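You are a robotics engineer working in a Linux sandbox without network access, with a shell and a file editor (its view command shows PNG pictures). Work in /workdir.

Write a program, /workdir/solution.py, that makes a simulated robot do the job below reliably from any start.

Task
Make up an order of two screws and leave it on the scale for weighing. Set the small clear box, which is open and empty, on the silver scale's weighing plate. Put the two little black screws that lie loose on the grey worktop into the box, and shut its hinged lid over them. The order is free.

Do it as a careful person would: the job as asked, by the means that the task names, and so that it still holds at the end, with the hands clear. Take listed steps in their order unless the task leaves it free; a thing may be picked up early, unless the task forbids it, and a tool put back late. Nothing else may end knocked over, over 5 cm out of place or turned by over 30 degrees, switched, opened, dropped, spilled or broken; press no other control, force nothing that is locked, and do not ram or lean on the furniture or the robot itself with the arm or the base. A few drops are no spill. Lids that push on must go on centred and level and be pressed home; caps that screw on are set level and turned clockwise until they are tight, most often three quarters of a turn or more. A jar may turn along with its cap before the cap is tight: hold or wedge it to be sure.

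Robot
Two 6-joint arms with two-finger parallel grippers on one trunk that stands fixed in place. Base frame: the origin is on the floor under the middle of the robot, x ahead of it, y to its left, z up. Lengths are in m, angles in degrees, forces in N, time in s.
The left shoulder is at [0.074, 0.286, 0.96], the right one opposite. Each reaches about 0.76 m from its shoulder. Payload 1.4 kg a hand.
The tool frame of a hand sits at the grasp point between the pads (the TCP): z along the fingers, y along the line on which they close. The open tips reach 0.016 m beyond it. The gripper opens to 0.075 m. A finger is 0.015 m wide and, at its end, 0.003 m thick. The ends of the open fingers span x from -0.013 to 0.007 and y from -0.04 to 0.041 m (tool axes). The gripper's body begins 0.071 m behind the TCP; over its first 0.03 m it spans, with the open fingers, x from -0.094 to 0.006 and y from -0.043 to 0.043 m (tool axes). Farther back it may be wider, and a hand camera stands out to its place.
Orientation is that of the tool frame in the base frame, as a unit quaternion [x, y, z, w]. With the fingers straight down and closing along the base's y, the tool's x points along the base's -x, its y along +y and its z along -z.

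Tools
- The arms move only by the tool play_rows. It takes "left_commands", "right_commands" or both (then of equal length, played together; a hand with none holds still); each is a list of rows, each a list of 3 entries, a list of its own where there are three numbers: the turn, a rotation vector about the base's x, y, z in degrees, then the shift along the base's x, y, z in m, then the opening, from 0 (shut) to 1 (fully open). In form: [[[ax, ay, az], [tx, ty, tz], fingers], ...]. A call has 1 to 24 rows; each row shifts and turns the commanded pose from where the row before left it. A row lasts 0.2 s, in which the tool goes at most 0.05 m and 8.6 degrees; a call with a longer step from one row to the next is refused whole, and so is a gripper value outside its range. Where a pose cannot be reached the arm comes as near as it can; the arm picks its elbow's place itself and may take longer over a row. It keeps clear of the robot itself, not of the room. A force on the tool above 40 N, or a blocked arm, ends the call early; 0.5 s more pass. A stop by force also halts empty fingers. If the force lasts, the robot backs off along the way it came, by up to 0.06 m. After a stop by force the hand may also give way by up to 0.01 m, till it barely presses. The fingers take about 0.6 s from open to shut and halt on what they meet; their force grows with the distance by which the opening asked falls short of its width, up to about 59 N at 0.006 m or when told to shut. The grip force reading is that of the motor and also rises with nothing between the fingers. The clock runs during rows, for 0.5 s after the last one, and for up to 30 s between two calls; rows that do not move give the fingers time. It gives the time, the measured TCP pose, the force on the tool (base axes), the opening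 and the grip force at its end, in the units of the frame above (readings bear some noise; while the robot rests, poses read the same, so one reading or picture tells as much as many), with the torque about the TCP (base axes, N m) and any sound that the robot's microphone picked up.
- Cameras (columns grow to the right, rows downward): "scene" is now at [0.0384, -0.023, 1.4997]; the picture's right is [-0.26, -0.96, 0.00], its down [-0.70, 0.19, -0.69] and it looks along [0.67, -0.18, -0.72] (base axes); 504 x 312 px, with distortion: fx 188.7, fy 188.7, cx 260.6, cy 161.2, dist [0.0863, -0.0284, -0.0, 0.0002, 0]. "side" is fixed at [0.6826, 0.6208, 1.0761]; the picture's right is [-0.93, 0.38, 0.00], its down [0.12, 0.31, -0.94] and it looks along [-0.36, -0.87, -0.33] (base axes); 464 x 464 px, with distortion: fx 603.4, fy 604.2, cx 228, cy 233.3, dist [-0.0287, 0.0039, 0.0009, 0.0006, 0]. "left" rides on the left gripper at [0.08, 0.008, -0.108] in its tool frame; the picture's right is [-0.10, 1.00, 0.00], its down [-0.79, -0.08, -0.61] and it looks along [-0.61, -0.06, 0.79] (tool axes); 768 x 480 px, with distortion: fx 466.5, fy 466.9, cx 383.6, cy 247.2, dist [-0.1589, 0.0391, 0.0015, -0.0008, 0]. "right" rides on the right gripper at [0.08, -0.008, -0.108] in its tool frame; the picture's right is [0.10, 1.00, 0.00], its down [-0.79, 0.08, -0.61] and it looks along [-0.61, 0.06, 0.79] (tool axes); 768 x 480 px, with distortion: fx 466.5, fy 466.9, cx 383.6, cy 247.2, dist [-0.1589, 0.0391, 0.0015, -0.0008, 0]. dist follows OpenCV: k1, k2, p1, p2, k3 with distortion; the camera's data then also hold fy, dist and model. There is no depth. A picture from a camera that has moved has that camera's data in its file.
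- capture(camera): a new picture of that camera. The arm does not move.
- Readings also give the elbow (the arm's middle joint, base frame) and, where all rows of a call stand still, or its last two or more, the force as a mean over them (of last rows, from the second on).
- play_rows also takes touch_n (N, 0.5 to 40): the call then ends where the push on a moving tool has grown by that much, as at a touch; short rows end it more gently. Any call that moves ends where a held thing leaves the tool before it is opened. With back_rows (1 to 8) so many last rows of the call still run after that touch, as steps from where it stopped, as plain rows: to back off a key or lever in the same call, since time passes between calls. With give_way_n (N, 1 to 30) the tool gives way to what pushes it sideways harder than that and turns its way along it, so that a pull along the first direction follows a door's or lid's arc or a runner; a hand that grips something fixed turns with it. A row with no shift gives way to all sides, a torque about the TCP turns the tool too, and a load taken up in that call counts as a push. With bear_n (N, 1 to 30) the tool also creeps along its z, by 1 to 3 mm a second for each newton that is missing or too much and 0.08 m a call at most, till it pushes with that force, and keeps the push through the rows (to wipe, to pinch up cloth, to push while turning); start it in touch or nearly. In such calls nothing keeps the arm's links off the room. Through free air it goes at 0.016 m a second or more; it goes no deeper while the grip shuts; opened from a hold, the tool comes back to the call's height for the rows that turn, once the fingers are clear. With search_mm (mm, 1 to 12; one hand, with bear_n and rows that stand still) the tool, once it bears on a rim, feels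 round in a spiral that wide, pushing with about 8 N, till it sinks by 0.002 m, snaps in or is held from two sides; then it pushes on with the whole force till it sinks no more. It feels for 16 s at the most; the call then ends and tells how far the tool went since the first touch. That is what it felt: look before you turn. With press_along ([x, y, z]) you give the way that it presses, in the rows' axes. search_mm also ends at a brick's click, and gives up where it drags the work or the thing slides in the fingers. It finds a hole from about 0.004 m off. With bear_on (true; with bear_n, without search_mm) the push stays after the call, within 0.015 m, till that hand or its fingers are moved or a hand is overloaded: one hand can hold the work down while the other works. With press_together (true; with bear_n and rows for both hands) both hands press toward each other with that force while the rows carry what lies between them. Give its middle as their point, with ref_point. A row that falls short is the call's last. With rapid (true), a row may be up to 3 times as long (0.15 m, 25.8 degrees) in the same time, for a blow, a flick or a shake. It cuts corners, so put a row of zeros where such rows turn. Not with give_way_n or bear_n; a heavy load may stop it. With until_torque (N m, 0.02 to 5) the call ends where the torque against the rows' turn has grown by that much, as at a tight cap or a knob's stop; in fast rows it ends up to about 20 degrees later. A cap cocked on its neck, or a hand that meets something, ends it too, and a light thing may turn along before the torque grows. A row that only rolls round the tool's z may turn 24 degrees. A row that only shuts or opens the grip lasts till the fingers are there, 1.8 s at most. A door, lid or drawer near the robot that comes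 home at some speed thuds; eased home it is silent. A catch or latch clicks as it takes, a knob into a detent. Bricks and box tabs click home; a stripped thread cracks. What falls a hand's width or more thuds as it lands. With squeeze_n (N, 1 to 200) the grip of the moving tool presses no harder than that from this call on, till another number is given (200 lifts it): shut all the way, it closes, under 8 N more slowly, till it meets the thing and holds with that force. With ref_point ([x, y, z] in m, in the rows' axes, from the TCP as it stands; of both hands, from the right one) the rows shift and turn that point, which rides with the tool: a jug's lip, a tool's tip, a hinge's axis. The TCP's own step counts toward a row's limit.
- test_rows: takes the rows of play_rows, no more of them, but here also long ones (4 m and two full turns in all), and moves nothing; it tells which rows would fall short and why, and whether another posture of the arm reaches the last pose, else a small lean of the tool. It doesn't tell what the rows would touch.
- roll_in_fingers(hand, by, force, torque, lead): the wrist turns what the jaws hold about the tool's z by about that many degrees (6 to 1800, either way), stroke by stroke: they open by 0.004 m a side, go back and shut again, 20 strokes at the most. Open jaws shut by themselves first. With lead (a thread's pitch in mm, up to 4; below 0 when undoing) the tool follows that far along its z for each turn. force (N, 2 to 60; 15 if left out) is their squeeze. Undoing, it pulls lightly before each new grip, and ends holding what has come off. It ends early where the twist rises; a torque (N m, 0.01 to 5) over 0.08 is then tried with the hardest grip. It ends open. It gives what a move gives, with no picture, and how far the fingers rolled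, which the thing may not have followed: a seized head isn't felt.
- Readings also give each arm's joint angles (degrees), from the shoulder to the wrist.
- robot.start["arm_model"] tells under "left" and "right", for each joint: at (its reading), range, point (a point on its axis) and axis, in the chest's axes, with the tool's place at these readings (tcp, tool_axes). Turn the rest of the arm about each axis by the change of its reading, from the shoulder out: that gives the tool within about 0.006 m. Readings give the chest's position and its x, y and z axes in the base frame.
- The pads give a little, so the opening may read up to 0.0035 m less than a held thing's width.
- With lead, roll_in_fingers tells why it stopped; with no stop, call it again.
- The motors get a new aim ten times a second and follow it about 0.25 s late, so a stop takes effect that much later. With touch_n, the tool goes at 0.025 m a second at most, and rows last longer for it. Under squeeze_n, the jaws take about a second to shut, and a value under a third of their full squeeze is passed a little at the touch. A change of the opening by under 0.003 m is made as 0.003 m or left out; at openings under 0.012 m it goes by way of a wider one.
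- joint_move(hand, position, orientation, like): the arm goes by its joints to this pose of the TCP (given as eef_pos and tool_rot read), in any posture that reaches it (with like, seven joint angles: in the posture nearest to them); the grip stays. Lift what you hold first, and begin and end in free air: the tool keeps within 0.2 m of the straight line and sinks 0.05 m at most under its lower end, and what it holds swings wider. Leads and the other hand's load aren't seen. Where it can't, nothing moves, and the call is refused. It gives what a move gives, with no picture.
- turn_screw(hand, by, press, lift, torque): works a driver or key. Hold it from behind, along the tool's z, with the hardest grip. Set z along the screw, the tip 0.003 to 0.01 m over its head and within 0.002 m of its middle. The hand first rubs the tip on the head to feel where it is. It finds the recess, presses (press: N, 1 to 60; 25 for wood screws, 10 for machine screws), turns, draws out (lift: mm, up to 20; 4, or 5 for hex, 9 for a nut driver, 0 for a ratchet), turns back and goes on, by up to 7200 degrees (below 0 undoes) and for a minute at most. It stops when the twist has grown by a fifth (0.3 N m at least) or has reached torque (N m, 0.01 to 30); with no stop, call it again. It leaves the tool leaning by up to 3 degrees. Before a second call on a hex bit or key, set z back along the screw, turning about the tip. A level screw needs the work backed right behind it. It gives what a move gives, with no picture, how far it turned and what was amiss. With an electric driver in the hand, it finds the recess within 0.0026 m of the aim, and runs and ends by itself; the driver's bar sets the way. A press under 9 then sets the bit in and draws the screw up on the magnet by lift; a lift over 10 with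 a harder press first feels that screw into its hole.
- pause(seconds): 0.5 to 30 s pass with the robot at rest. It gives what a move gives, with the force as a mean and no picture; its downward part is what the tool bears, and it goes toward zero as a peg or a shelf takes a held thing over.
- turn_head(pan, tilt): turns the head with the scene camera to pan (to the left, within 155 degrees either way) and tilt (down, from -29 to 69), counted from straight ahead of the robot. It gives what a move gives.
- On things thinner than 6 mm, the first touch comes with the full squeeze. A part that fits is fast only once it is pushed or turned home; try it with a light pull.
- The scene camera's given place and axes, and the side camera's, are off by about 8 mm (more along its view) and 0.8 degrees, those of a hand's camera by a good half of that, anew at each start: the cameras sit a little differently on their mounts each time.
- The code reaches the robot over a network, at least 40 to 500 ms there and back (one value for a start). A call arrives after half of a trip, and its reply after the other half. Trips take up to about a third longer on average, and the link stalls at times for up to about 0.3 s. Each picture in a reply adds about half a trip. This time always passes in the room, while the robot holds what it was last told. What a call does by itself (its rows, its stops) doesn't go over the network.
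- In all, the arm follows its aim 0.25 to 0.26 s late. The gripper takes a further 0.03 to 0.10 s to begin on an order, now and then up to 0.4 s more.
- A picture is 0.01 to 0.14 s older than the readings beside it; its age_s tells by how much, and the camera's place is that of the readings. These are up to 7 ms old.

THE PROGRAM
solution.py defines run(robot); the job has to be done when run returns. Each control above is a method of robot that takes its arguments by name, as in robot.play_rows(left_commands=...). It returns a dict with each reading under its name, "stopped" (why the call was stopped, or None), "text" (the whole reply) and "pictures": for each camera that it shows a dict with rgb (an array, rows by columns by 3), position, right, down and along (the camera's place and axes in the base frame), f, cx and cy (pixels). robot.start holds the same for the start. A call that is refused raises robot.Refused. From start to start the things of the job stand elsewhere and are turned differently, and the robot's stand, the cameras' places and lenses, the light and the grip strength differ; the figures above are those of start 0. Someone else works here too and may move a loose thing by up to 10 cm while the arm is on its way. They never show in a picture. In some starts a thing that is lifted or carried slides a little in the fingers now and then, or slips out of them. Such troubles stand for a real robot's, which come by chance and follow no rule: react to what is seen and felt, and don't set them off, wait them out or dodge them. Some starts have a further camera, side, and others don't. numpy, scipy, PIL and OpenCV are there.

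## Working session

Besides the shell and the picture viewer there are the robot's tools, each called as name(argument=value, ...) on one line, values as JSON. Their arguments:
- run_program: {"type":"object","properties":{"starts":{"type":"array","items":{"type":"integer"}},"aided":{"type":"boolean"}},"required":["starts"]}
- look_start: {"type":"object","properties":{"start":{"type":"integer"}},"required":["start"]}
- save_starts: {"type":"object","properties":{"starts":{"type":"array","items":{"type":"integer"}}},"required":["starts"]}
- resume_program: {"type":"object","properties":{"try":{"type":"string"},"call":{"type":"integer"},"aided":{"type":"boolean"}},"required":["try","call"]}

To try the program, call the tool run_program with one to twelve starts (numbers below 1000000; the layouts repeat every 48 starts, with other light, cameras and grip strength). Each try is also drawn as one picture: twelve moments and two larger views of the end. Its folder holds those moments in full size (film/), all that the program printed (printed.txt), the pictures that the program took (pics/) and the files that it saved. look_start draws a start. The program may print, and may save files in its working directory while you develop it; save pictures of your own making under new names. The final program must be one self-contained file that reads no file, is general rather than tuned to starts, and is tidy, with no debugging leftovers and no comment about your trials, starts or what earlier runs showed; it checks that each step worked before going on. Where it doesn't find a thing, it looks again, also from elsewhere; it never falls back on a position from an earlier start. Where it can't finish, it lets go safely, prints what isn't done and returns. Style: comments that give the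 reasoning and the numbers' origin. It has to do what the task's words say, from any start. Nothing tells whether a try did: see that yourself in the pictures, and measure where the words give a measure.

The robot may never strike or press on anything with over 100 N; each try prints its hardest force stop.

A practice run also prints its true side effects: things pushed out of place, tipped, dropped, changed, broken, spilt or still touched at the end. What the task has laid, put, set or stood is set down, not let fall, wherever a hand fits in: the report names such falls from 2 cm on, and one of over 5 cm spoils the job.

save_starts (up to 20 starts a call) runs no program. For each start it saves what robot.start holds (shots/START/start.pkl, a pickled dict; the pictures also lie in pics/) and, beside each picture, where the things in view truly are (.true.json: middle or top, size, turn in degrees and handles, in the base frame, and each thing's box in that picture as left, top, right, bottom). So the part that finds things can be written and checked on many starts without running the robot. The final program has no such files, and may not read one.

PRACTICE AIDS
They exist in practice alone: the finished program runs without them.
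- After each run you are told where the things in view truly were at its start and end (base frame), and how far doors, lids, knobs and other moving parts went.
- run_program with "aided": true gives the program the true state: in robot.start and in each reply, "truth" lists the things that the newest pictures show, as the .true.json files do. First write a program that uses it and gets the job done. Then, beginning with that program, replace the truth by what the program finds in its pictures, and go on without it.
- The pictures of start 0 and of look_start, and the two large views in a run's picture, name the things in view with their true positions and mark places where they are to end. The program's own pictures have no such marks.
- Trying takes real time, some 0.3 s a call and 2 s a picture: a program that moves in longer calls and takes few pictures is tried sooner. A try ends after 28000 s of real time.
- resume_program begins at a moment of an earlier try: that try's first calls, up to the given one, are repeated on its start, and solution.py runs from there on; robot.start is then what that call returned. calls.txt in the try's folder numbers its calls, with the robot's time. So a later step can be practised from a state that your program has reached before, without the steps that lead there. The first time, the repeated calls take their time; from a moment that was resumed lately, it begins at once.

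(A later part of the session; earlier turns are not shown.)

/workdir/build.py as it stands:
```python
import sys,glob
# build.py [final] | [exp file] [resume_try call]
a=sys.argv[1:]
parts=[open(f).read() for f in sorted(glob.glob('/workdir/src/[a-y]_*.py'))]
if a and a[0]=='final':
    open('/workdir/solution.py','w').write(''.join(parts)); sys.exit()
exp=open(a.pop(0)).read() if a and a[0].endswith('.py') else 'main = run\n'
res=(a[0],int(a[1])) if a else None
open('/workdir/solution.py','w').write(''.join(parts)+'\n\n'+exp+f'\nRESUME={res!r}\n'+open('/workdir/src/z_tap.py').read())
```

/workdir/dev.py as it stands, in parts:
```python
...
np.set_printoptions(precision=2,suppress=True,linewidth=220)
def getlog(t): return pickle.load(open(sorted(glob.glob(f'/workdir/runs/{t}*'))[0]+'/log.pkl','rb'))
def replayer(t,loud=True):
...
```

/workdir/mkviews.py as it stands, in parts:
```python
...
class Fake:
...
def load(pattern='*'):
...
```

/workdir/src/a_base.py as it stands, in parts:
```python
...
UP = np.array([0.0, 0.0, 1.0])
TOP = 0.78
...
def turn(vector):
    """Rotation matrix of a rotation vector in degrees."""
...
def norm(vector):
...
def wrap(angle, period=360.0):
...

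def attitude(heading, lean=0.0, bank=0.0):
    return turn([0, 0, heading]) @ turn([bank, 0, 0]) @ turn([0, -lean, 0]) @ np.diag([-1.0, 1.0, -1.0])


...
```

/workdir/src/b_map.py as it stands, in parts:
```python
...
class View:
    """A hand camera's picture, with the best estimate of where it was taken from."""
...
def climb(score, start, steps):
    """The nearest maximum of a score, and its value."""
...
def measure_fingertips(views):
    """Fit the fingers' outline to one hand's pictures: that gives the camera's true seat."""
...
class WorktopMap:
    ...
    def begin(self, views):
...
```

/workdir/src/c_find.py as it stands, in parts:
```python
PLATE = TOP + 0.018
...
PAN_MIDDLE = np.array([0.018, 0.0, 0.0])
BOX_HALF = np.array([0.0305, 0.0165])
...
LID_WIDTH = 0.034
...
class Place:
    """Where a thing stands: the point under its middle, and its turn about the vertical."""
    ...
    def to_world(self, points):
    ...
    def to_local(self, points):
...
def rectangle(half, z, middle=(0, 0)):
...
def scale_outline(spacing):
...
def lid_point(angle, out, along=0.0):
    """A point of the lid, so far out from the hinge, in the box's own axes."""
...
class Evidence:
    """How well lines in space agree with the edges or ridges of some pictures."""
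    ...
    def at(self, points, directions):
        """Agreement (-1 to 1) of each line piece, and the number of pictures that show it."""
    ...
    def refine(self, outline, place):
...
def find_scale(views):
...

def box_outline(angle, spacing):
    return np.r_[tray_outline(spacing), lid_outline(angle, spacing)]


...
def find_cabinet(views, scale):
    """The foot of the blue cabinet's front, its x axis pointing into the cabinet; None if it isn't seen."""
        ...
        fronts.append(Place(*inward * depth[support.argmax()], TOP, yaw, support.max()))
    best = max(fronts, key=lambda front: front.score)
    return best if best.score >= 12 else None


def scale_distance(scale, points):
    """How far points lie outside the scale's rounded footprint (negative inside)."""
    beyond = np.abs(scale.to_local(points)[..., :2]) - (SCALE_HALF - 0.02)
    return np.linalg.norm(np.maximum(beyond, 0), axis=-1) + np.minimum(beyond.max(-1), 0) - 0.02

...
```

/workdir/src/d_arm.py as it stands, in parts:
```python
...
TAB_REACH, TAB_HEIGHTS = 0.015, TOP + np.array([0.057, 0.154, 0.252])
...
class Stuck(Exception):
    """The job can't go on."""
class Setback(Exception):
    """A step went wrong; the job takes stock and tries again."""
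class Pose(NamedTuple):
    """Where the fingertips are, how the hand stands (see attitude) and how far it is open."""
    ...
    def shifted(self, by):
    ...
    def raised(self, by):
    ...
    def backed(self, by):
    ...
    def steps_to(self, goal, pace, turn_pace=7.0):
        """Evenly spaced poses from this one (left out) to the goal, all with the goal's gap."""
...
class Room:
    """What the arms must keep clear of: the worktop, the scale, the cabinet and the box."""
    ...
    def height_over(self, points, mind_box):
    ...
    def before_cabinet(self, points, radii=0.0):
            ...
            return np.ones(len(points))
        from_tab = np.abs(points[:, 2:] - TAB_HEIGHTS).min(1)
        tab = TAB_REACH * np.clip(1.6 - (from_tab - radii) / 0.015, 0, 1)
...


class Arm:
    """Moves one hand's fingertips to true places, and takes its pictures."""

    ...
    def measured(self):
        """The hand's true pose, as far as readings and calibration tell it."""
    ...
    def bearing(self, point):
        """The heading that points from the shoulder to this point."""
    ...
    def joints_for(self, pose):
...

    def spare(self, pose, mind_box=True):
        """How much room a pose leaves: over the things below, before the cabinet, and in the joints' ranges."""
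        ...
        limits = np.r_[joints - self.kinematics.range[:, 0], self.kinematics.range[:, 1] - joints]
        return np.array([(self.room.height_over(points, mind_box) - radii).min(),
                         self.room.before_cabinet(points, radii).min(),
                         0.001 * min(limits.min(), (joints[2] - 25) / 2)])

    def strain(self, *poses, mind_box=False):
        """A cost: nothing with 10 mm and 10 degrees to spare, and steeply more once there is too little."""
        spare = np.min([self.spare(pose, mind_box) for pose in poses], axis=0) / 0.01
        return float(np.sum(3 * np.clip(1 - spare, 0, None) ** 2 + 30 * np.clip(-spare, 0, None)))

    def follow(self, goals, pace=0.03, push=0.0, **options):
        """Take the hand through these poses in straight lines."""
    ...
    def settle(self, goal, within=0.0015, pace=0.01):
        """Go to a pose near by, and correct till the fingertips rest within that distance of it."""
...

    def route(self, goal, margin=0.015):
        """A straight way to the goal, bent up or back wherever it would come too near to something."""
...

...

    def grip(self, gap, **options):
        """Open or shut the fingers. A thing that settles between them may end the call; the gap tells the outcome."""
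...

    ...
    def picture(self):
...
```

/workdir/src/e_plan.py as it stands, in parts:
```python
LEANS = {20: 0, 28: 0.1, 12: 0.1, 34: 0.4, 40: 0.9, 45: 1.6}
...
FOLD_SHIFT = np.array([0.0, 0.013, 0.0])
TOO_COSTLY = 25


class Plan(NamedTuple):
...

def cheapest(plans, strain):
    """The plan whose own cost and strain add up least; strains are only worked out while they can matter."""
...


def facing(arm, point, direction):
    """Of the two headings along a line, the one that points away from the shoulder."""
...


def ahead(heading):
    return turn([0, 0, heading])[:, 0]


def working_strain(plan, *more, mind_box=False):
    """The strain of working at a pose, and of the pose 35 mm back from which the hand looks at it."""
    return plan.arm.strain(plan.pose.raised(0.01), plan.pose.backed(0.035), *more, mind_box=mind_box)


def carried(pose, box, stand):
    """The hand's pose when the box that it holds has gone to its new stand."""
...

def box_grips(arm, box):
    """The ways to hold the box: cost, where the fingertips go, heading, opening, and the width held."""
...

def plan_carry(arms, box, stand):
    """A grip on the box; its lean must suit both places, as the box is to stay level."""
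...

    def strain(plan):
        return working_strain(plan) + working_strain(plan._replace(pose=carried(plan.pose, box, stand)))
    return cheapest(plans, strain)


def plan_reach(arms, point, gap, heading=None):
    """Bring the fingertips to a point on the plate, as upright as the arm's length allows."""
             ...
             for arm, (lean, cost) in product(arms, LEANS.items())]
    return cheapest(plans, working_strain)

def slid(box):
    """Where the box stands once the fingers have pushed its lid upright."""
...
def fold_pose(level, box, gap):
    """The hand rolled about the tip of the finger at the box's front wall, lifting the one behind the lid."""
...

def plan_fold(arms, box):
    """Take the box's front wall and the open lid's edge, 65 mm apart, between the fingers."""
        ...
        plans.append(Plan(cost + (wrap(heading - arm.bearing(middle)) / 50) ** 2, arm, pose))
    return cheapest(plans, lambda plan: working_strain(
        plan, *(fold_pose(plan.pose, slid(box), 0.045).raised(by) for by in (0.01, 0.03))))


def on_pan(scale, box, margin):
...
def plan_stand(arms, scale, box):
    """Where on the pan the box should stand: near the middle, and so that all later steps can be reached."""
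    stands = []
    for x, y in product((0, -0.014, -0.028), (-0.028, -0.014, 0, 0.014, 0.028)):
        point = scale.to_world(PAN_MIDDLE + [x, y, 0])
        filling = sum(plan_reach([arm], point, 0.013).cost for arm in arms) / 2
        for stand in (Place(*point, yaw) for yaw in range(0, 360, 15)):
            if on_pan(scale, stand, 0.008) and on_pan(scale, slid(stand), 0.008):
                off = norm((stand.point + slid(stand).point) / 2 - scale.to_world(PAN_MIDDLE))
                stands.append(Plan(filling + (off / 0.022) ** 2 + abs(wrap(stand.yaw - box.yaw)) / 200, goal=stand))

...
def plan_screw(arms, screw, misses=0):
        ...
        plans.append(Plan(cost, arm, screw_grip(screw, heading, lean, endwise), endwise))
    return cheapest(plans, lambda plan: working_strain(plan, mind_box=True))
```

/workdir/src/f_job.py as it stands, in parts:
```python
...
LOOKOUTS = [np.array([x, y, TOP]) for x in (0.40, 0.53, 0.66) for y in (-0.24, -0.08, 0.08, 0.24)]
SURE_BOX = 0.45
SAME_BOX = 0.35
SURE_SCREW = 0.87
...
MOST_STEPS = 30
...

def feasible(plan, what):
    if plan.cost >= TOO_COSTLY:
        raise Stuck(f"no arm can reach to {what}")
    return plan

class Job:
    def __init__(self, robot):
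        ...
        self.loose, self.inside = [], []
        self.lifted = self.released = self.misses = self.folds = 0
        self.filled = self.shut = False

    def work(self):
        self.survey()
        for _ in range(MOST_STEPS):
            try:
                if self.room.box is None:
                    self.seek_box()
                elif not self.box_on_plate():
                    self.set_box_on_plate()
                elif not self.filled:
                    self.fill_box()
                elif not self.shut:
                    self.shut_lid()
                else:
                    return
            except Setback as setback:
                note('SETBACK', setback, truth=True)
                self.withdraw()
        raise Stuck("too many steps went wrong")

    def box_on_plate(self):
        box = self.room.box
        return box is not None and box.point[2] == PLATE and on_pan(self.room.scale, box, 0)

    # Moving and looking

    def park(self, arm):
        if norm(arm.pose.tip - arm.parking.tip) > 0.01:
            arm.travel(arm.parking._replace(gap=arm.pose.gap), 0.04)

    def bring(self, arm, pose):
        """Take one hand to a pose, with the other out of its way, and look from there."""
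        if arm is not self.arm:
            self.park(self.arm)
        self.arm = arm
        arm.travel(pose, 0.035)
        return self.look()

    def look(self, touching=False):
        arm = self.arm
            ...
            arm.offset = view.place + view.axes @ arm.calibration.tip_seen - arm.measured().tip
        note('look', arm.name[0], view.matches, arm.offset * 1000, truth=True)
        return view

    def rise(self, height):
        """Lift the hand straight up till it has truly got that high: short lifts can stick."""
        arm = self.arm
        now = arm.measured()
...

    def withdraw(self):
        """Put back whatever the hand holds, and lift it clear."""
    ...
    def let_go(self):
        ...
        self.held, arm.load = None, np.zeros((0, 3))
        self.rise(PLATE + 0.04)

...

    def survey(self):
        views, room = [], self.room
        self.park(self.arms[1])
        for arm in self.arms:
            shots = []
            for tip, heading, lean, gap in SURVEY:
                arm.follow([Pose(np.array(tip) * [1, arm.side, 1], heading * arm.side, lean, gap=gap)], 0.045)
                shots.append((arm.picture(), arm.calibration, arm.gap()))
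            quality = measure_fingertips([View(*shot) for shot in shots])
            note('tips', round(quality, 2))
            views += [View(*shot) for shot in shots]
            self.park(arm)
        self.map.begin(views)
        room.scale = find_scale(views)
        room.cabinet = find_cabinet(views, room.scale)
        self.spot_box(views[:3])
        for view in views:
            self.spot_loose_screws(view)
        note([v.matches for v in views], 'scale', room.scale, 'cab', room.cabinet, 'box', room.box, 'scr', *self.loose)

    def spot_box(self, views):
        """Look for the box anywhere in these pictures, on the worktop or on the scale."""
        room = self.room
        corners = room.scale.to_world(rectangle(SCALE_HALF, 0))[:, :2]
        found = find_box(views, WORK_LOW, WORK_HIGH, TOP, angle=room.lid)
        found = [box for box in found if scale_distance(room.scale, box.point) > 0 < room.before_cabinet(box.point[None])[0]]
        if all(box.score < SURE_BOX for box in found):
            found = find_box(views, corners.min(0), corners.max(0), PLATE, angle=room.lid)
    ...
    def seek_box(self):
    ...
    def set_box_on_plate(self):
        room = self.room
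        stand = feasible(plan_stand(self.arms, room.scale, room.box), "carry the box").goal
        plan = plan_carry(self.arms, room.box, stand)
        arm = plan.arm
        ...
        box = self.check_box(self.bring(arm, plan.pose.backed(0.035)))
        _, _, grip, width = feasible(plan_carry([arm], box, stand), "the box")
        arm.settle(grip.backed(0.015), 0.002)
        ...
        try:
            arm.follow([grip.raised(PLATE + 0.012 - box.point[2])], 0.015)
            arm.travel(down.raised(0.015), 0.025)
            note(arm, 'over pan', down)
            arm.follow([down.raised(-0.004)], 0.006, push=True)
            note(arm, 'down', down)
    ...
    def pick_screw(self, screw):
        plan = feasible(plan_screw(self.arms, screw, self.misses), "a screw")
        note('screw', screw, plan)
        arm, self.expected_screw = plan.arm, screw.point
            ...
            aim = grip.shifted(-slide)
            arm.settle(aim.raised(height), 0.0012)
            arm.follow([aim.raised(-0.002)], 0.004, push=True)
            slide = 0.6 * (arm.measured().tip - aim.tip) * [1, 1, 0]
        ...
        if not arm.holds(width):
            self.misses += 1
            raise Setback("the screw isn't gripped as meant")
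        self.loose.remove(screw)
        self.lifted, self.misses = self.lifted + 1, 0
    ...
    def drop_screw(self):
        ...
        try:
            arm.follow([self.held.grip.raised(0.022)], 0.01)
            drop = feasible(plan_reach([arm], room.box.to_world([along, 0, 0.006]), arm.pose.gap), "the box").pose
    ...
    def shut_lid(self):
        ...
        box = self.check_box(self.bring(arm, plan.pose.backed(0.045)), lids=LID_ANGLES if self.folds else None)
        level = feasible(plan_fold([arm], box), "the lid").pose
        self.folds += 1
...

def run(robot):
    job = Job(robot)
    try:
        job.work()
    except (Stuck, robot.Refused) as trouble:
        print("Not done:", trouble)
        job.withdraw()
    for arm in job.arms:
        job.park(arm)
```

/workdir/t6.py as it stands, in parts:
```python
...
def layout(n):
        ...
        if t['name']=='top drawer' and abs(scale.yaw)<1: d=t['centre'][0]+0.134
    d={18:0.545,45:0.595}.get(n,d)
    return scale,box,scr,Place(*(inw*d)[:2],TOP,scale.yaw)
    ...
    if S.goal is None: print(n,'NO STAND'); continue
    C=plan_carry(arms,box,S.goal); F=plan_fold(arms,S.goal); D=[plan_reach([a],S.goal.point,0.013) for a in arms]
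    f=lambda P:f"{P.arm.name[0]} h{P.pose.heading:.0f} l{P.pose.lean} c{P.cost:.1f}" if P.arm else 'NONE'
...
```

```bash
cd /workdir && python3 - <<'E'
p='src/d_arm.py'; s=open(p).read()
a=s.index("        from_tab ="); b=s.index("class Arm:")
s=s[:a]+'''        face = -self.cabinet.to_local(points)[:, 0] - radii
        from_tab = np.abs(points[:, 2:] - TAB_HEIGHTS).min(1) - radii
        between_tabs = face - TAB_REACH * np.clip(1.6 - from_tab / 0.015, 0, 1)
        return np.maximum(face - TAB_REACH, np.minimum(between_tabs, 0.002))


'''+s[b:]
s=s.replace('''        spare = np.min([self.spare(pose, mind_box) for pose in poses], axis=0) / 0.01
''','''        spare = np.min([self.spare(pose, mind_box) for pose in poses], axis=0) / 0.01 + [1, 0, 0]
''')
a=s.index("    def route("); b=s.index("    def grip(")
s=s[:a]+'''    def cleared(self, pose, needed):
        """The pose, moved up or back till it has the room needed."""
        for _ in range(40):
            short = self.spare(pose) < needed
            if short[0]:
                pose = pose.raised(0.003)
            elif short[1]:
                pose = pose.shifted(-0.003 * self.room.cabinet.axes[:, 0])
            elif short[2] and self.joints_for(pose)[2] < 45:
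                pose = pose.shifted(-0.003 * ahead(self.bearing(pose.tip)))
            else:
                break
        return pose

    def travel(self, goal, pace=0.03):
        """Go straight to the goal, but bend the way wherever it would come too near to something."""
        start = self.measured()
        needed = np.minimum(np.minimum(self.spare(start), self.spare(goal)) - 0.001, [0.015, 0.015, 0.005])
        self.follow([self.cleared(pose, needed) for pose in start.steps_to(goal, 0.02)], pace)

    def rise(self, height):
        """Lift the hand straight up, or back where a drawer's tab is over it. Short lifts can stick, so check."""
        start = self.measured()._replace(gap=self.pose.gap)
        if start.tip[2] < height:
            needed = [-1, min(self.spare(start)[1], 0.003) - 0.001, -1]
            way = [self.cleared(pose, needed) for pose in start.steps_to(start.raised(height - start.tip[2]), 0.012)]
            self.follow(way, 0.02)
            if self.measured().tip[2] < height - 0.005:
                self.settle(way[-1], 0.005)

'''+s[b:]
open(p,'w').write(s)
p='src/e_plan.py'; s=open(p).read()
s=s.replace('''def ahead(heading):
    return turn([0, 0, heading])[:, 0]


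''','').replace("plan.arm.strain(plan.pose.raised(0.01), plan.pose.backed(0.035), *more","plan.arm.strain(plan.pose, plan.pose.backed(0.035), *more").replace(".raised(by) for by in (0.01, 0.03)",".raised(by) for by in (0, 0.03)")
open(p,'w').write(s)
p='src/a_base.py'; s=open(p).read()
s=s.replace('''def attitude(''','''def ahead(heading):
    return turn([0, 0, heading])[:, 0]


def attitude(''')
open(p,'w').write(s)
p='src/f_job.py'; s=open(p).read()
a=s.index("    def rise("); b=s.index("    def withdraw(")
s=s[:a]+s[b:]
s=s.replace("self.rise(","arm.rise(").replace("arm.follow([grip.raised(PLATE + 0.012 - box.point[2])], 0.015)","arm.rise(grip.tip[2] + PLATE + 0.012 - box.point[2])").replace("arm.follow([self.held.grip.raised(0.022)], 0.01)","arm.rise(self.held.grip.tip[2] + 0.024)")
s=s.replace("""            arm.settle(aim.raised(height), 0.0012)
""","""            arm.settle(aim.raised(height / 2).backed(height / 2), 0.0012)
""")
open(p,'w').write(s)
E
python3 t17.py; python3 t6.py 18 45 7 41; cat mkviews.py; ls v/views | head -40
```

```text
7 [0.66 0.2 ] -104.0 left 8.6 45 True 5 [0.02]
31 [ 0.62 -0.12] -99.0 right 4.3 34 True 5 [0.06]
41 [0.63 0.25] 170.0 left 12.2 40 False 10 [0.05]
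45 [0.71 0.19] 55.0 left 5.9 45 True 0 [0.21]
[((5, True), 72), ((12, True), 5), ((20, True), 7), ((28, True), 5), ((34, True), 1), ((40, False), 1), ((45, True), 2)]
18 20s off[  0 -14] y30 carry l h-49 l45 c4.8 L fold r h30 l45 c1.8 drop [45, 28] | l h-39 l5 c1.5 a0  | l h20 l28 c3.3 a-0 
45 22s off[-28   0] y150 carry r h-58 l40 c5.2 L fold l h-30 l45 c1.8 drop [34, 45] | r h96 l5 c1.2 a0  | l h-35 l45 c5.9 a0 
7 17s off[0 0] y150 carry r h-1 l34 c1.1  fold l h-30 l34 c0.6 drop [34, 28] | r h14 l5 c1.3 a0  | l h-9 l45 c8.6 a5 
41 21s off[-14   0] y-135 carry r h18 l40 c1.0  fold r h45 l40 c1.1 drop [40, 28] | r h-15 l5 c1.2 a0  | l h0 l40 c12.2 a10 ACROSS
# rebuild the views of aided tries (pose-adjusted), with the truth beside each; cached in v/views/
exec(open('/workdir/dev.py').read())
class Fake:
    def __init__(s,st): s.start=st
def build(t):
    L=getlog(t); j=Job(Fake(L[0][2])); arms={a.name:a for a in j.arms}; shots=[]; gap={}
    for k,(n,kw,r) in enumerate(L):
        for h in arms:
            if h+'_finger_gap' in r: gap[h]=r[h+'_finger_gap']
        if n=='capture' and kw['camera'] in arms: h=kw['camera']; shots.append((k,h,(r['pictures'][h],arms[h].calibration,gap[h]),r.get('truth')))
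    for part in (shots[:3],shots[3:6]): measure_fingertips([View(*s[2]) for s in part])
    V=[View(*s[2]) for s in shots[:6]]; j.map.begin(V)
    scale=find_scale(V); cab=find_cabinet(V,scale)
    for s in shots[6:]: v=View(*s[2]); j.map.add(v); V.append(v)
    T0=[t for s in shots[:6] for t in s[3] or [] if t['name']=='kitchen scale'][0]
    true=Place(*T0['centre'][:2],PLATE,T0['yaw']+90)
    conv=lambda c,z,yaw:Place(*scale.to_world(true.to_local([*c[:2],PLATE]))[:2],z,yaw+scale.yaw-true.yaw)
    out=[]
    for v,s in zip(V,shots):
        g=lambda n:[t for t in s[3] if t['name']==n]
        b=g('clear screw box'); lid=g('screw box lid')
        box=conv(b[0]['centre'],TOP if b[0]['centre'][2]<0.79 else PLATE,b[0]['yaw']) if b and b[0]['centre'][2]<0.806 and b[0]['tilt']<5 else None
        scr=[conv(t['centre'],t['centre'][2]-0.003,t['yaw']) for t in g('motor screw') if t['centre'][2]<0.85]
        d=dict(v.__dict__); d.pop('calibration'); d.pop('speckle'); d.pop('grey'); d['worktop']=np.packbits(d['worktop']); d.pop('seen')
        out.append(dict(t=t,k=s[0],hand=s[1],view=d,box=box and (*box.point,box.yaw),lid=lid[0]['now'] if lid else None,scr=[(*p.point,p.yaw) for p in scr],scale=(*scale.point,scale.yaw),cab=cab and (*cab.point,cab.yaw)))
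    pickle.dump(out,open(f'/workdir/v/views/{t}.pkl','wb'))
def load(pattern='*'):
    for f in sorted(glob.glob(f'/workdir/v/views/{pattern}.pkl')):
        for e in pickle.load(open(f,'rb')):
            v=View.__new__(View); v.__dict__.update(e['view']); v.grey=np.log(v.rgb.astype(np.float32).mean(2)+8)
            v.worktop=np.unpackbits(v.worktop)[:GRID_X.size].reshape(GRID_X.shape)>0
            e['view']=v
            for k in('box','scale','cab'): e[k]=e[k] and Place(*e[k])
            e['scr']=[Place(*s) for s in e['scr']]
            yield e
if __name__=='__main__' and sys.argv[0].endswith('mkviews.py'):
    os.makedirs('/workdir/v/views',exist_ok=True)
    for p in sys.argv[1:]:
        for d in sorted(glob.glob(f'/workdir/runs/{p}*')):
            t=os.path.basename(d)
            if not os.path.exists(f'/workdir/v/views/{t}.pkl'): build(t+'/' if 0 else t)
014_start12.pkl
014_start18.pkl
014_start45.pkl
014_start7.pkl
018_start0.pkl
018_start3.pkl
018_start42.pkl
018_start8.pkl
019_start18.pkl
019_start3.pkl
019_start31.pkl
019_start43.pkl
019_start45.pkl
019_start7.pkl
```

```bash
cd /workdir && python3 - <<'E'
p='src/d_arm.py'; s=open(p).read()
s=s.replace("def spare(self, pose, mind_box=True):","def spare(self, pose, mind_box=True, grace=0.0):").replace("self.room.height_over(points, mind_box) - radii","self.room.height_over(points + grace * UP, mind_box) - radii").replace("np.min([self.spare(pose, mind_box) for pose in poses], axis=0) / 0.01 + [1, 0, 0]","np.min([self.spare(pose, mind_box, grace=0.01) for pose in poses], axis=0) / 0.01")
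open(p,'w').write(s)
E
cat > /tmp/a.py <<'E'
exec(open('/workdir/t6.py').read().split("if __name__=='__main__':\n  for")[0])
for f in sorted(glob.glob('/workdir/v/views/*.pkl')):
    e=pickle.load(open(f,'rb'))[0]; n=int(f.split('start')[1][:-4]); sc,b,_,cab=layout(n)
    if not e['cab']: print(n,None); continue
    S,C=Place(*e['scale']),Place(*e['cab'])
    d=[ (-C.to_local(S.to_world([0,y,0]))[0]+cab.to_local(sc.to_world([0,y,0]))[0])*1000 for y in (-0.2,0,0.2)]
    print(n,np.round(d,1),round(S.yaw-sc.yaw,1),round(C.yaw-cab.yaw,1))
E
python3 /tmp/a.py
```

```text
12 [-2.  -2.9 -3.9] 1.2 1.5
18 [-1.4 -1.6 -1.8] -1.5 -1.5
45 [-0.2 -2.1 -4. ] -2.0 -1.5
7 [47.  48.  49.1] -0.2 -0.5
0 [-2.  -1.9 -1.8] 1.0 1.0
3 [-2.5 -2.5 -2.5] -0.5 -0.5
42 [-2.7 -1.   0.6] 0.5 0.0
8 [ 3.8  0.5 -2.8] 1.6 2.5
18 [-2.6 -1.7 -0.7] -1.2 -1.5
3 [-4.3 -2.5 -0.6] -0.5 -1.0
31 [-2.1 -2.7 -3.3] -0.7 -0.5
43 [-4.  -1.9  0.3] 2.1 1.5
45 [ 0.2 -3.  -6.1] -2.4 -1.5
7 [48.7 49.7 50.6] -0.2 -0.5
```

```bash
cd /workdir && python3 - <<'E'
p='src/c_find.py'; s=open(p).read()
s=s.replace("""    best = max(fronts, key=lambda front: front.score)
    return best if best.score >= 12 else None
""","""    best = max(fronts, key=lambda front: front.score)
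    if best.score < 12:
        return None
    local = best.to_local(np.c_[feet, np.full(len(feet), TOP)])
    (depth, slope), _ = climb(lambda p: np.exp(-((local[:, 0] - p[0] - p[1] * local[:, 1]) / 0.002) ** 2).sum(),
                              [0.002, 0], [0.001, 0.005])
    return Place(*best.to_world([depth, 0, 0]), best.yaw - np.degrees(slope))
""")
open(p,'w').write(s)
s=open('t6.py').read().replace("d={18:0.545,45:0.595}","d={18:0.545,45:0.595,7:0.745}")
open('t6.py','w').write(s)
E
cat > /tmp/a.py <<'E'
exec(open('/workdir/t6.py').read().split("if __name__=='__main__':\n  for")[0])
exec(open('/workdir/mkviews.py').read().split('\n',2)[2].split("if __name__")[0])
for f in sorted(glob.glob('/workdir/v/views/*.pkl')):
    E=[e for e,_ in zip(load(os.path.basename(f)[:-4]),range(6))]; n=int(f.split('start')[1][:-4]); sc,b,_,cab=layout(n)
    S=E[0]['scale']; C=find_cabinet([e['view'] for e in E],S)
    d=[ (-C.to_local(S.to_world([0,y,0]))[0]+cab.to_local(sc.to_world([0,y,0]))[0])*1000 for y in (-0.2,0,0.2)]
    print(n,np.round(d,1),round(S.yaw-sc.yaw,1),round(C.yaw-cab.yaw,1))
E
python3 /tmp/a.py
```

```text
12 [-0.3 -1.6 -2.9] 1.2 1.6
18 [ 0.2 -0.6 -1.3] -1.5 -1.3
45 [ 0.4 -0.6 -1.7] -2.0 -1.7
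7 [-1.6 -0.6  0.4] -0.2 -0.5
0 [-1.2 -0.5  0.2] 1.0 0.8
3 [-1.2 -1.1 -1. ] -0.5 -0.5
42 [-2.  -0.6  0.7] 0.5 0.1
8 [ 7.7  3.8 -0. ] 1.6 2.7
18 [-0.4 -0.4 -0.4] -1.2 -1.2
3 [-0.8 -0.6 -0.5] -0.5 -0.5
31 [-0.8 -1.  -1.3] -0.7 -0.6
43 [-1.9 -0.3  1.3] 2.1 1.6
45 [ 1.5 -1.  -3.4] -2.4 -1.7
7 [0.7 1.4 2.2] -0.2 -0.4
```

```bash
cd /workdir && python3 - <<'E'
p='src/e_plan.py'; s=open(p).read()
a=s.index("def cheapest("); b=s.index("def facing(")
s=s[:a]+'''def cheapest(plans, strain, limit=TOO_COSTLY):
    """The plan whose own cost and strain add up least; strains are only worked out while they can matter."""
    best = Plan(TOO_COSTLY)
    for plan in sorted(plans, key=lambda p: p.cost):
        if plan.cost >= limit:
            break
        cost = plan.cost + strain(plan, limit - plan.cost)
        if cost < limit:
            best, limit = plan._replace(cost=cost), cost
    return best


'''+s[b:]
s=s.replace('''def working_strain(plan, *more, mind_box=False):
    """The strain of working at a pose, and of the pose 35 mm back from which the hand looks at it."""
    return plan.arm.strain(plan.pose, plan.pose.backed(0.035), *more, mind_box=mind_box)
''','''def working_strain(arm, pose, *more, mind_box=False):
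    """The strain of working at a pose, and of the pose 35 mm back from which the hand looks at it."""
    return arm.strain(pose, pose.backed(0.035), *more, mind_box=mind_box)
''')
a=s.index("def plan_carry("); b=s.index("def plan_reach(")
s=s[:a]+'''def plan_grips(arms, box):
    """All grips on the box that an arm can reach; the goal of each is the width held."""
    plans = []
    for arm in arms:
        for (own_cost, tip, heading, gap, width), (lean, cost) in product(box_grips(arm, box), LEANS.items()):
            pose = Pose(tip, heading, lean, gap=gap)
            plans.append(Plan(own_cost + cost + sideways(arm, pose) + working_strain(arm, pose), arm, pose, width))
    return [plan for plan in plans if plan.cost < TOO_COSTLY]


def plan_carry(grips, box, stand, limit=TOO_COSTLY):
    """The best of these grips for setting the box down; the lean stays, as the box is to stay level."""
    def strain(plan, _):
        down = carried(plan.pose, box, stand)
        return sideways(plan.arm, down) + working_strain(plan.arm, down)
    return cheapest(grips, strain, limit)


'''+s[b:]
s=s.replace('''def carried(''','''def sideways(arm, pose):
    """A mild cost for a hand that is turned away from its arm's own plane."""
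    return (wrap(pose.heading - arm.bearing(pose.tip)) / 90) ** 2


def carried(''')
s=s.replace("return cheapest(plans, working_strain)","return cheapest(plans, lambda plan, _: working_strain(plan.arm, plan.pose))")
s=s.replace("def plan_fold(arms, box):","def plan_fold(arms, box, limit=TOO_COSTLY):").replace('''    return cheapest(plans, lambda plan: working_strain(
        plan, *(fold_pose(plan.pose, slid(box), 0.045).raised(by) for by in (0, 0.03))))
''','''
    def strain(plan, _):
        folding = fold_pose(plan.pose, slid(box), 0.045)
        return working_strain(plan.arm, plan.pose, folding, folding.raised(0.03))
    return cheapest(plans, strain, limit)
''')
s=s.replace('''    stands = []
    for x, y in product(''','''    grips, stands = plan_grips(arms, box), []
    least = min([TOO_COSTLY] + [grip.cost for grip in grips])
    for x, y in product(''').replace("stands.append(Plan(filling + (off","stands.append(Plan(least + filling + (off").replace('''    def strain(plan):
        folding = plan_fold(arms, plan.goal).cost
        return folding + (plan_carry(arms, box, plan.goal).cost if folding < TOO_COSTLY else 0)
''','''    def strain(plan, limit):
        folding = plan_fold(arms, plan.goal, limit).cost
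        return folding + plan_carry(grips, box, plan.goal, limit + least - folding).cost - least
''').replace("lambda plan: working_strain(plan, mind_box=True)","lambda plan, _: working_strain(plan.arm, plan.pose, mind_box=True)")
open(p,'w').write(s)
p='src/f_job.py'; s=open(p).read()
s=s.replace("plan = plan_carry(self.arms, room.box, stand)","plan = plan_carry(plan_grips(self.arms, room.box), room.box, stand)").replace("plan_carry([arm], box, stand)","plan_carry(plan_grips([arm], box), box, stand)")
open(p,'w').write(s)
s=open('t6.py').read().replace("plan_carry(arms,box,S.goal)","plan_carry(plan_grips(arms,box),box,S.goal)")
open('t6.py','w').write(s)
E
python3 t6.py 18 45 7 41 0 3; cat > /tmp/a.py <<'E'
exec(open('/workdir/dev.py').read())
tap=replayer('020_start45',False); j=Job(tap); j.survey(); r=j.room
t=time.time(); S=plan_stand(j.arms,r.scale,r.box); print(fmt(S),time.time()-t)
if S.goal: print(fmt(plan_carry(plan_grips(j.arms,r.box),r.box,S.goal)),fmt(plan_fold(j.arms,S.goal)))
for d in sorted(glob.glob('/workdir/runs/0[12]*')):
    if not os.path.exists(d+'/log.pkl') or d.split('/')[-1][:3] not in('018','019','020'): continue
    L=pickle.load(open(d+'/log.pkl','rb')); last={}
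    for k,e in enumerate(L[:60]):
        for x in e[2].get('truth') or []:
            if x['name'] in('clear screw box','kitchen scale','motor screw') and x['centre'][2]<0.79:
                key=x['name']; c=np.array(x['centre'][:2]); last.setdefault(key,[])
                if all(norm(c-o)>0.012 for o in last[key]):
                    last[key].append(c)
                    if len(last[key])>(2 if key=='motor screw' else 1): print(d.split('/')[-1],k,key,np.array(last[key]).round(3).tolist(),x['yaw'])
E
python3 /tmp/a.py
```

```text
18 2s off[  0 -14] y30 carry l h-49 l45 c4.7 L fold r h30 l45 c1.8 drop [45, 28] | l h-39 l5 c1.5 a0  | l h20 l28 c3.3 a-0 
45 5s off[-28   0] y150 carry r h-58 l40 c5.0 L fold l h-30 l45 c1.8 drop [34, 45] | r h96 l5 c1.2 a0  | l h-35 l45 c5.9 a0 
7 1s off[0 0] y150 carry r h-1 l34 c1.1  fold l h-30 l34 c0.6 drop [34, 28] | r h14 l5 c1.3 a0  | l h-14 l34 c3.9 a0 
41 2s off[-14   0] y-135 carry r h18 l40 c1.0  fold r h45 l40 c1.1 drop [40, 28] | r h-15 l5 c1.2 a0  | l h0 l40 c12.2 a10 ACROSS
0 0s off[0 0] y15 carry r h20 l20 c0.2  fold r h15 l28 c0.4 drop [20, 20] | r h30 l5 c1.1 a0  | l h53 l5 c1.3 a0 
3 1s off[0 0] y150 carry r h-12 l34 c1.4  fold l h-30 l20 c0.2 drop [40, 20] | r h-27 l5 c1.5 a0  | l h-13 l12 c1.8 a-0 
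#15 spot_box (0.5355,-0.2528,29.8; 0.72) (0.5355,-0.2528,29.9; 0.72) 
#15 [845, 744, 924, 895, 441, 1047] scale (0.6297,-0.0608,-47.5; 0.49) cab (0.4067,-0.4362,-46.8; 0.00) box (0.5355,-0.2528,29.8; 0.72) scr (0.3738,-0.1301,5.0; 0.97) (0.7201,0.1719,55.0; 0.97) 
<25.0 None None > 4.689582347869873
018_start42 16 clear screw box [[0.595, -0.181], [0.512, -0.129]] -2.0
019_start31 16 clear screw box [[0.566, -0.096], [0.49, -0.064]] -137.0
019_start43 54 motor screw [[0.522, -0.225], [0.547, 0.132], [0.571, -0.201]] -133.0
019_start7 48 motor screw [[0.449, -0.212], [0.658, 0.202], [0.672, 0.196]] -132.0
020_start31 16 clear screw box [[0.566, -0.096], [0.497, -0.105]] -142.0
020_start31 17 clear screw box [[0.566, -0.096], [0.497, -0.105], [0.485, -0.107]] -135.0
```

```bash
cd /workdir && cat > /tmp/a.py <<'E'
exec(open('/workdir/dev.py').read())
tap=replayer('020_start45',False); j=Job(tap); j.survey(); r=j.room
print(r.cabinet.to_local(r.box.point)*1000, r.box.yaw-r.cabinet.yaw)
TOO_COSTLY=60
for g in sorted(plan_grips(j.arms,r.box),key=lambda p:p.cost)[:6]: print(fmt(g),g.arm.spare(g.pose,False,0.01)*1000,g.arm.spare(g.pose.backed(0.035),False,0.01)*1000)
for x in (0,-0.014,-0.028):
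  for y in (-0.028,0,0.028):
    p=r.scale.to_world(PAN_MIDDLE+[x,y,0]); print(x,y,[round(plan_reach([a],p,0.013).cost,1) for a in j.arms],[(yaw,round(c,1)) for yaw in range(0,360,30) if (c:=plan_fold(j.arms,Place(*p,yaw)).cost)<20])
print([a.calibration.errors[:10] for a in j.arms])
E
python3 /tmp/a.py | tail -n +3
```

```text
[-45.64 219.33   0.  ] 76.63827796922558
<3.7 right [ 508. -265.  786.] h-60 l45 b0 0.0018> [15.5   4.35 36.14] [40.25 28.43 35.51]
<4.9 right [ 527. -237.  783.] h-60 l45 b0 0.062> [11.4   5.19 31.  ] [36.15 29.27 30.19]
<5.0 right [ 534. -250.  783.] h-60 l45 b0 0.062> [11.4   1.84 30.86] [36.15 14.67 30.22]
<5.0 right [ 530. -243.  783.] h-60 l40 b0 0.062> [11.4   1.73 30.04] [38.21  9.75 29.38]
<5.4 right [ 527. -237.  783.] h-60 l40 b0 0.062> [11.4   2.   30.17] [38.21 16.56 29.44]
<5.6 right [ 530. -243.  783.] h-60 l45 b0 0.062> [11.4   2.   30.94] [36.15 22.46 30.21]
0 -0.028 [0.4, 22.5] [(0, np.float64(2.4)), (180, np.float64(1.9)), (210, np.float64(2.1)), (330, np.float64(3.3))]
0 0 [0.9, 22.5] [(0, np.float64(2.5)), (180, np.float64(4.2)), (210, np.float64(2.2))]
0 0.028 [1.6, 22.5] [(0, np.float64(2.9)), (210, np.float64(2.3))]
-0.014 -0.028 [0.4, 2.4] [(0, np.float64(1.3)), (150, np.float64(2.7)), (180, np.float64(1.8)), (210, np.float64(0.6)), (330, np.float64(3.1))]
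-0.014 0 [0.7, 10.7] [(0, np.float64(1.3)), (150, np.float64(6.1)), (180, np.float64(3.7)), (210, np.float64(1.0))]
-0.014 0.028 [1.2, 22.4] [(0, np.float64(2.1)), (210, np.float64(1.5))]
-0.028 -0.028 [0.1, 1.6] [(0, np.float64(0.8)), (30, np.float64(11.0)), (150, np.float64(1.8)), (180, np.float64(1.7)), (210, np.float64(0.4)), (240, np.float64(5.0)), (330, np.float64(2.1))]
-0.028 0 [0.4, 1.7] [(0, np.float64(1.3)), (30, np.float64(7.1)), (150, np.float64(1.8)), (180, np.float64(3.4)), (210, np.float64(0.6)), (330, np.float64(2.4))]
-0.028 0.028 [0.9, 2.7] [(0, np.float64(2.0)), (30, np.float64(4.6)), (150, np.float64(3.6)), (210, np.float64(1.1)), (330, np.float64(3.4))]
[array([-2.45, -0.48, -0.21,  0.24, -2.  , -0.16,  0.04,  0.01,  0.5 ,  0.07]), array([ 1.44, -0.52, -0.61, -3.16,  0.38, -0.27,  0.06, -0.04,  0.5 ,  0.06])]
```

```bash
cd /workdir && cat > /tmp/a.py <<'E'
exec(open('/workdir/dev.py').read())
tap=replayer('020_start45',False); j=Job(tap); j.survey(); r=j.room
G=plan_grips(j.arms,r.box)
for x in (0,-0.028):
  for y in (-0.028,0,0.028):
    p=r.scale.to_world(PAN_MIDDLE+[x,y,0]); print(x,y,[(yaw,round(float(c),1),round(float(plan_fold(j.arms,Place(*p,yaw)).cost),1),int(on_pan(r.scale,Place(*p,yaw),0.008)),int(on_pan(r.scale,slid(Place(*p,yaw)),0.008))) for yaw in range(0,360,15) if (c:=plan_carry(G,r.box,Place(*p,yaw)).cost)<20])
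E
python3 /tmp/a.py | tail -n +3
```

```text
0 -0.028 [(45, 4.3, 25.0, 1, 1), (60, 4.0, 25.0, 0, 0), (75, 3.8, 25.0, 0, 0), (90, 3.7, 25.0, 1, 0), (105, 3.7, 24.1, 1, 0), (120, 4.0, 22.9, 1, 0), (135, 5.1, 22.6, 1, 1), (150, 19.3, 22.9, 1, 0)]
0 0 [(60, 4.0, 25.0, 1, 1), (75, 3.8, 25.0, 1, 1), (90, 3.7, 25.0, 1, 1), (105, 3.7, 24.1, 1, 1), (120, 4.1, 23.0, 1, 1), (135, 5.0, 22.7, 1, 1), (150, 19.0, 22.9, 1, 1)]
0 0.028 [(75, 3.8, 25.0, 0, 1), (90, 3.7, 25.0, 1, 1), (105, 3.7, 24.2, 1, 1), (120, 4.1, 23.1, 1, 1), (135, 5.0, 22.7, 1, 1), (150, 18.7, 22.9, 1, 1)]
-0.028 -0.028 [(45, 4.3, 25.0, 1, 1), (60, 4.0, 25.0, 0, 0), (75, 3.8, 25.0, 0, 0), (90, 3.7, 25.0, 1, 0), (105, 3.7, 23.3, 0, 0), (120, 3.7, 22.8, 1, 0), (135, 4.1, 22.6, 1, 1), (150, 5.6, 1.8, 0, 0)]
-0.028 0 [(60, 4.0, 25.0, 1, 0), (75, 3.8, 25.0, 1, 0), (90, 3.7, 25.0, 1, 0), (105, 3.7, 23.4, 0, 0), (120, 3.7, 22.9, 1, 0), (135, 3.9, 22.6, 1, 1), (150, 5.4, 1.8, 0, 1)]
-0.028 0.028 [(75, 3.8, 25.0, 0, 0), (90, 3.7, 25.0, 1, 0), (105, 3.7, 23.5, 0, 0), (120, 3.7, 22.9, 1, 0), (135, 3.8, 22.6, 1, 1), (150, 6.0, 3.6, 0, 1)]
```

```bash
cd /workdir && python3 - <<'E'
p='src/d_arm.py'; s=open(p).read()
s=s.replace("0.001 * min(limits.min(), (joints[2] - 25) / 2)])","0.001 * min(limits.min(), (joints[2] - 25) / 2, 3 * (joints[2] - 22))])")
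open(p,'w').write(s)
p='src/e_plan.py'; s=open(p).read()
s=s.replace("TOO_COSTLY = 25\n","TOO_COSTLY = 25\nSECOND_CARRY = 7\n")
s=s.replace("for x, y in product((0, -0.014, -0.028), (-0.028, -0.014, 0, 0.014, 0.028)):","for x, y in product((0, -0.012, -0.022, -0.03), (-0.028, -0.014, 0, 0.014, 0.028)):")
s=s.replace("        filling = sum(plan_reach([arm], point, 0.013).cost for arm in arms) / 2\n","        filling = sum(min(plan_reach([arm], point, 0.016).cost, 8) for arm in arms) / 2\n")
s=s.replace('''        folding = plan_fold(arms, plan.goal, limit).cost
''','''        folding = plan_fold(arms, plan.goal, limit).cost
        if box.point[2] == TOP:
            folding = min(folding, SECOND_CARRY)
''')
open(p,'w').write(s)
E
cat > t18.py <<'E'
exec(open('/workdir/t6.py').read().split("if __name__=='__main__':\n  for")[0])
rng=np.random.default_rng(int(sys.argv[1])); what=sys.argv[2]
from collections import Counter
C=Counter()
for n in range(48):
    T=truth(n); top=[t for t in T if t['name']=='top drawer']
    if not top: continue
    st=pickle.load(open(f'/workdir/shots/{n}/start.pkl','rb')); room=Room(); arms=[Arm(Fake(st),h,room) for h in('right','left')]
    room.scale,box,scr,room.cabinet=layout(n); mid=room.cabinet.to_local([*top[0]['centre'][:2],TOP])[1]
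    def ok(P,m):
        l=room.cabinet.to_local(P); return (l[:,0]<-m).all() and (l[:,0]>-0.33).all() and (abs(l[:,1]-mid)<0.245).all() and (scale_distance(room.scale,P)>m).all()
    def moved(p,pts,m):
        while 1:
            q=Place(*(p.point+rng.uniform(0.04,0.1)*ahead(rng.uniform(0,360))),p.yaw+rng.uniform(-50,50))
            if ok(q.to_world(pts),m): return q
    if what=='box':
      for _ in range(2):
        room.box=b=moved(box,np.r_[rectangle(BOX_HALF,0),[lid_point(150,LID_WIDTH,s*0.03) for s in(-1,1)]],0.005)
        S=plan_stand(arms,room.scale,b); k='none' if not S.goal else 'two' if plan_fold(arms,S.goal).cost>SECOND_CARRY else 'ok'
        c=plan_carry(plan_grips(arms,b),b,S.goal).cost if S.goal else 25
        if k=='ok' and c>8: k='hard'
        C[k]+=1
        if k!='ok': print(n,k,round(c,1),b.point[:2],round(b.yaw),'cab',round(-room.cabinet.to_local(b.point)[0],3),'scale',round(scale_distance(room.scale,b.point),3),'grips',len(plan_grips(arms,b)),flush=True)
    else:
      for s in scr:
       for _ in range(3):
        q=moved(s,np.zeros((1,3)),0.008); P=plan_screw(arms,q); k='none' if not P.arm else 'across' if not P.goal else 'hard' if P.cost>9 else 'ok'; C[k]+=1
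        if k=='none': print(n,k,q.point[:2],round(q.yaw),'cab',round(-room.cabinet.to_local(q.point)[0],3),'scale',round(scale_distance(room.scale,q.point),3),flush=True)
print(C)
E
(python3 t18.py 0 box > /tmp/box.txt 2>&1 &); python3 t18.py 0 screw | tail -30; sleep 100; tail -30 /tmp/box.txt
```

```text
31 none [ 0.68 -0.06] -97 cab 0.015 scale 0.032
Counter({'ok': 172, 'across': 6, 'none': 1, 'hard': 1})
Counter({'ok': 60})
```

```bash
cd /workdir && cat > t19.py <<'E'
exec(open('/workdir/mkviews.py').read().split("if __name__")[0])
O=scale_outline(0.004); rows=[]
rng=np.random.default_rng(0)
for e in load('01[89]*'):
    v,S=e['view'],e['scale']; ev=Evidence([v],edge_field,S.point)
    def st(P):
        t,s=ev.at(P.to_world(O[:,:3]),O[:,3:]@P.axes.T); return t.sum()/max(s.sum(),1),s.mean()
    a,share=st(S); R=ev.refine(O,S); b,_=st(R)
    W=Place(*(S.point+rng.uniform(0.02,0.1)*ahead(rng.uniform(0,360))),S.yaw+rng.uniform(-20,20)); W=ev.refine(O,W); w,ws=st(W)
    rows.append((share,a,b,norm(R.point-S.point)*1000,w,ws,v.matches,e['k'],v.place[2]))
rows=np.array(rows)
for lo,hi in ((0.05,.15),(.15,.3),(.3,.5),(.5,.7),(.7,1.1)):
    m=(rows[:,0]>=lo)&(rows[:,0]<hi); w=(rows[:,5]>=lo)&(rows[:,5]<hi)
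    print(lo,hi,m.sum(),'refined',np.percentile(rows[m,2],[0,5,25,50]),'shift',np.percentile(rows[m,3],[50,90,100]),'wrong',np.percentile(rows[w,4],[50,95,100]))
E
python3 t19.py
```

```text
0.05 0.15 10 refined [0.18 0.41 0.74 0.8 ] shift [1.5  5.28 5.78] wrong [0.1  0.58 0.91]
0.15 0.3 31 refined [0.3  0.68 0.75 0.82] shift [1.63 2.49 3.38] wrong [0.13 0.48 0.74]
0.3 0.5 62 refined [0.65 0.68 0.73 0.79] shift [1.21 2.29 5.96] wrong [0.1  0.27 0.54]
0.5 0.7 53 refined [0.53 0.6  0.8  0.83] shift [0.68 1.68 3.7 ] wrong [0.07 0.25 0.45]
0.7 1.1 35 refined [0.51 0.63 0.79 0.84] shift [0.59 1.18 1.9 ] wrong [0.07 0.19 0.23]
```

```bash
cd /workdir && python3 - <<'E'
p='src/c_find.py'; s=open(p).read()
s=s.replace('''def box_outline(''','''def scale_is_missing(view, scale):
    """Whether a picture that takes in a good part of the scale's place lacks its edges there."""
    evidence, outline = Evidence([view], edge_field, scale.point), scale_outline(0.004)
    place = evidence.refine(outline, scale)
    total, shown = evidence.at(place.to_world(outline[:, :3]), outline[:, 3:] @ place.axes.T)
    return shown.mean() > 0.3 and (total.sum() < 0.3 * shown.sum() or norm(place.point - scale.point) > 0.015)


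def box_outline(''')
open(p,'w').write(s)

p='src/f_job.py'; s=open(p).read()
s=s.replace('''def feasible(plan, what):
    if plan.cost >= TOO_COSTLY:
        raise Stuck(f"no arm can reach to {what}")
''','''def feasible(plan, what, trouble=Stuck):
    if plan.cost >= TOO_COSTLY:
        raise trouble(f"{what} is out of reach")
''')
s=s.replace("SURE_BOX = 0.45\n","SURE_SCALE = 0.3\nSURE_BOX = 0.45\n")
a=s.index("    def work(self):"); b=s.index("    # Moving and looking")
s=s[:a]+'''    def work(self):
        for _ in range(MOST_STEPS):
            try:
                if self.room.scale is None:
                    self.survey()
                elif self.room.box is None:
                    self.seek_box()
                elif not self.box_on_plate() or self.lid_out_of_reach():
                    self.set_box_on_plate()
                elif not self.filled:
                    self.fill_box()
                elif not self.shut:
                    self.shut_lid()
                else:
                    return
            except Setback as setback:
                note('SETBACK', setback, truth=True)
                self.withdraw()
        raise Stuck("too many steps went wrong")

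    def box_on_plate(self):
        room = self.room
        return bool(room.scale and room.box and room.box.point[2] == PLATE and on_pan(room.scale, room.box, 0))

    def lid_out_of_reach(self):
        return not self.shut and plan_fold(self.arms, self.room.box).cost > 2 * SECOND_CARRY

    def left_to_do(self):
        steps = {"set the box on the scale": self.box_on_plate(), "put both screws in": self.filled,
                 "shut the lid": self.shut}
        return [step for step, done in steps.items() if not done]

'''+s[b:]
s=s.replace('''        note('look', arm.name[0], view.matches, arm.offset * 1000, truth=True)
''','''        note('look', arm.name[0], view.matches, arm.offset * 1000, truth=True)
        if scale_is_missing(view, self.room.scale):
            self.room.scale = None
            raise Setback("the scale isn't where it was")
        self.room.cabinet = self.room.cabinet or find_cabinet(self.map.views, self.room.scale)
''')
a=s.index("    def survey(self):"); b=s.index("    def spot_box(")
s=s[:a]+'''    def survey(self):
        views, room = [], self.room
        elsewhere = np.array([-0.02, -0.03, 0.02]) * (self.surveys % 3)
        self.surveys += 1
        self.park(self.arms[1])
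        if room.cabinet:
            self.park(self.arms[0])
        for arm in self.arms:
            self.arm, shots = arm, []
            for tip, heading, lean, gap in SURVEY:
                arm.follow([Pose((tip + elsewhere) * [1, arm.side, 1], heading * arm.side, lean, gap=gap)], 0.045)
                shots.append((arm.picture(), arm.calibration, arm.gap()))
            quality = measure_fingertips([View(*shot) for shot in shots])
            note('tips', round(quality, 2))
            views += [View(*shot) for shot in shots]
            self.park(arm)
        self.map.begin(views)
        scale = find_scale(views)
        if scale.score < SURE_SCALE:
            raise Setback("the scale wasn't seen")
        room.scale, room.cabinet, room.box, self.loose = scale, find_cabinet(views, scale), None, []
        self.spot_box(views[:3])
        for view in views:
            self.spot_loose_screws(view)
        note([v.matches for v in views], 'scale', room.scale, 'cab', room.cabinet, 'box', room.box, 'scr', *self.loose)

'''+s[b:]
s=s.replace("self.lifted = self.released = self.misses = self.folds = 0","self.surveys = self.lifted = self.released = self.misses = self.folds = 0")
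s=s.replace('''feasible(plan_stand(self.arms, room.scale, room.box), "carry the box")''','''feasible(plan_stand(self.arms, room.scale, room.box), "the box")''')
s=s.replace('''        _, _, grip, width = feasible(plan_carry(plan_grips([arm], box), box, stand), "the box")
        arm.settle(grip.backed(0.015), 0.002)
''','''        _, _, grip, width = feasible(plan_carry(plan_grips([arm], box), box, stand), "the box", Setback)
        arm.settle(grip.backed(0.015), 0.002)
        before, box = box, self.check_box(self.look(), 0.006)
        grip = carried(grip, before, box)
''')
s=s.replace('''            note(arm, 'over pan', down)
''','''            self.look()
            note(arm, 'over pan', down)
''')
s=s.replace('''        plan = feasible(plan_screw(self.arms, screw, self.misses), "a screw")
''','''        arms = [arm for arm in self.arms if plan_reach([arm], self.room.box.to_world([0, 0, 0.006]), 0.016).arm]
        plan = feasible(plan_screw(arms, screw, self.misses), "a screw")
''')
s=s.replace('''            self.misses += 1
''','''            self.misses += 1
            self.loose = [s for s in self.loose if s.score >= SURE_SCREW]
''')
s=s.replace('''level = feasible(plan_fold([arm], box), "the lid").pose''','''level = feasible(plan_fold([arm], box), "the lid", Setback).pose''')
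a=s.index("def run(robot):")
s=s[:a]+'''def run(robot):
    job = Job(robot)
    try:
        job.work()
    except (Stuck, robot.Refused) as trouble:
        print(f"Stopped, as {trouble}. Not done: {'; '.join(job.left_to_do())}.")
        with suppress(robot.Refused):
            job.withdraw()
    for arm in job.arms:
        with suppress(Setback, robot.Refused):
            job.park(arm)
'''
open(p,'w').write(s)
E
python3 build.py; cat > /tmp/a.py <<'E'
exec(open('/workdir/mkviews.py').read().split("if __name__")[0])
print([(e['t'],e['k']) for e in load() if scale_is_missing(e['view'],e['scale'])])
E
python3 /tmp/a.py
```

```text
[]
```

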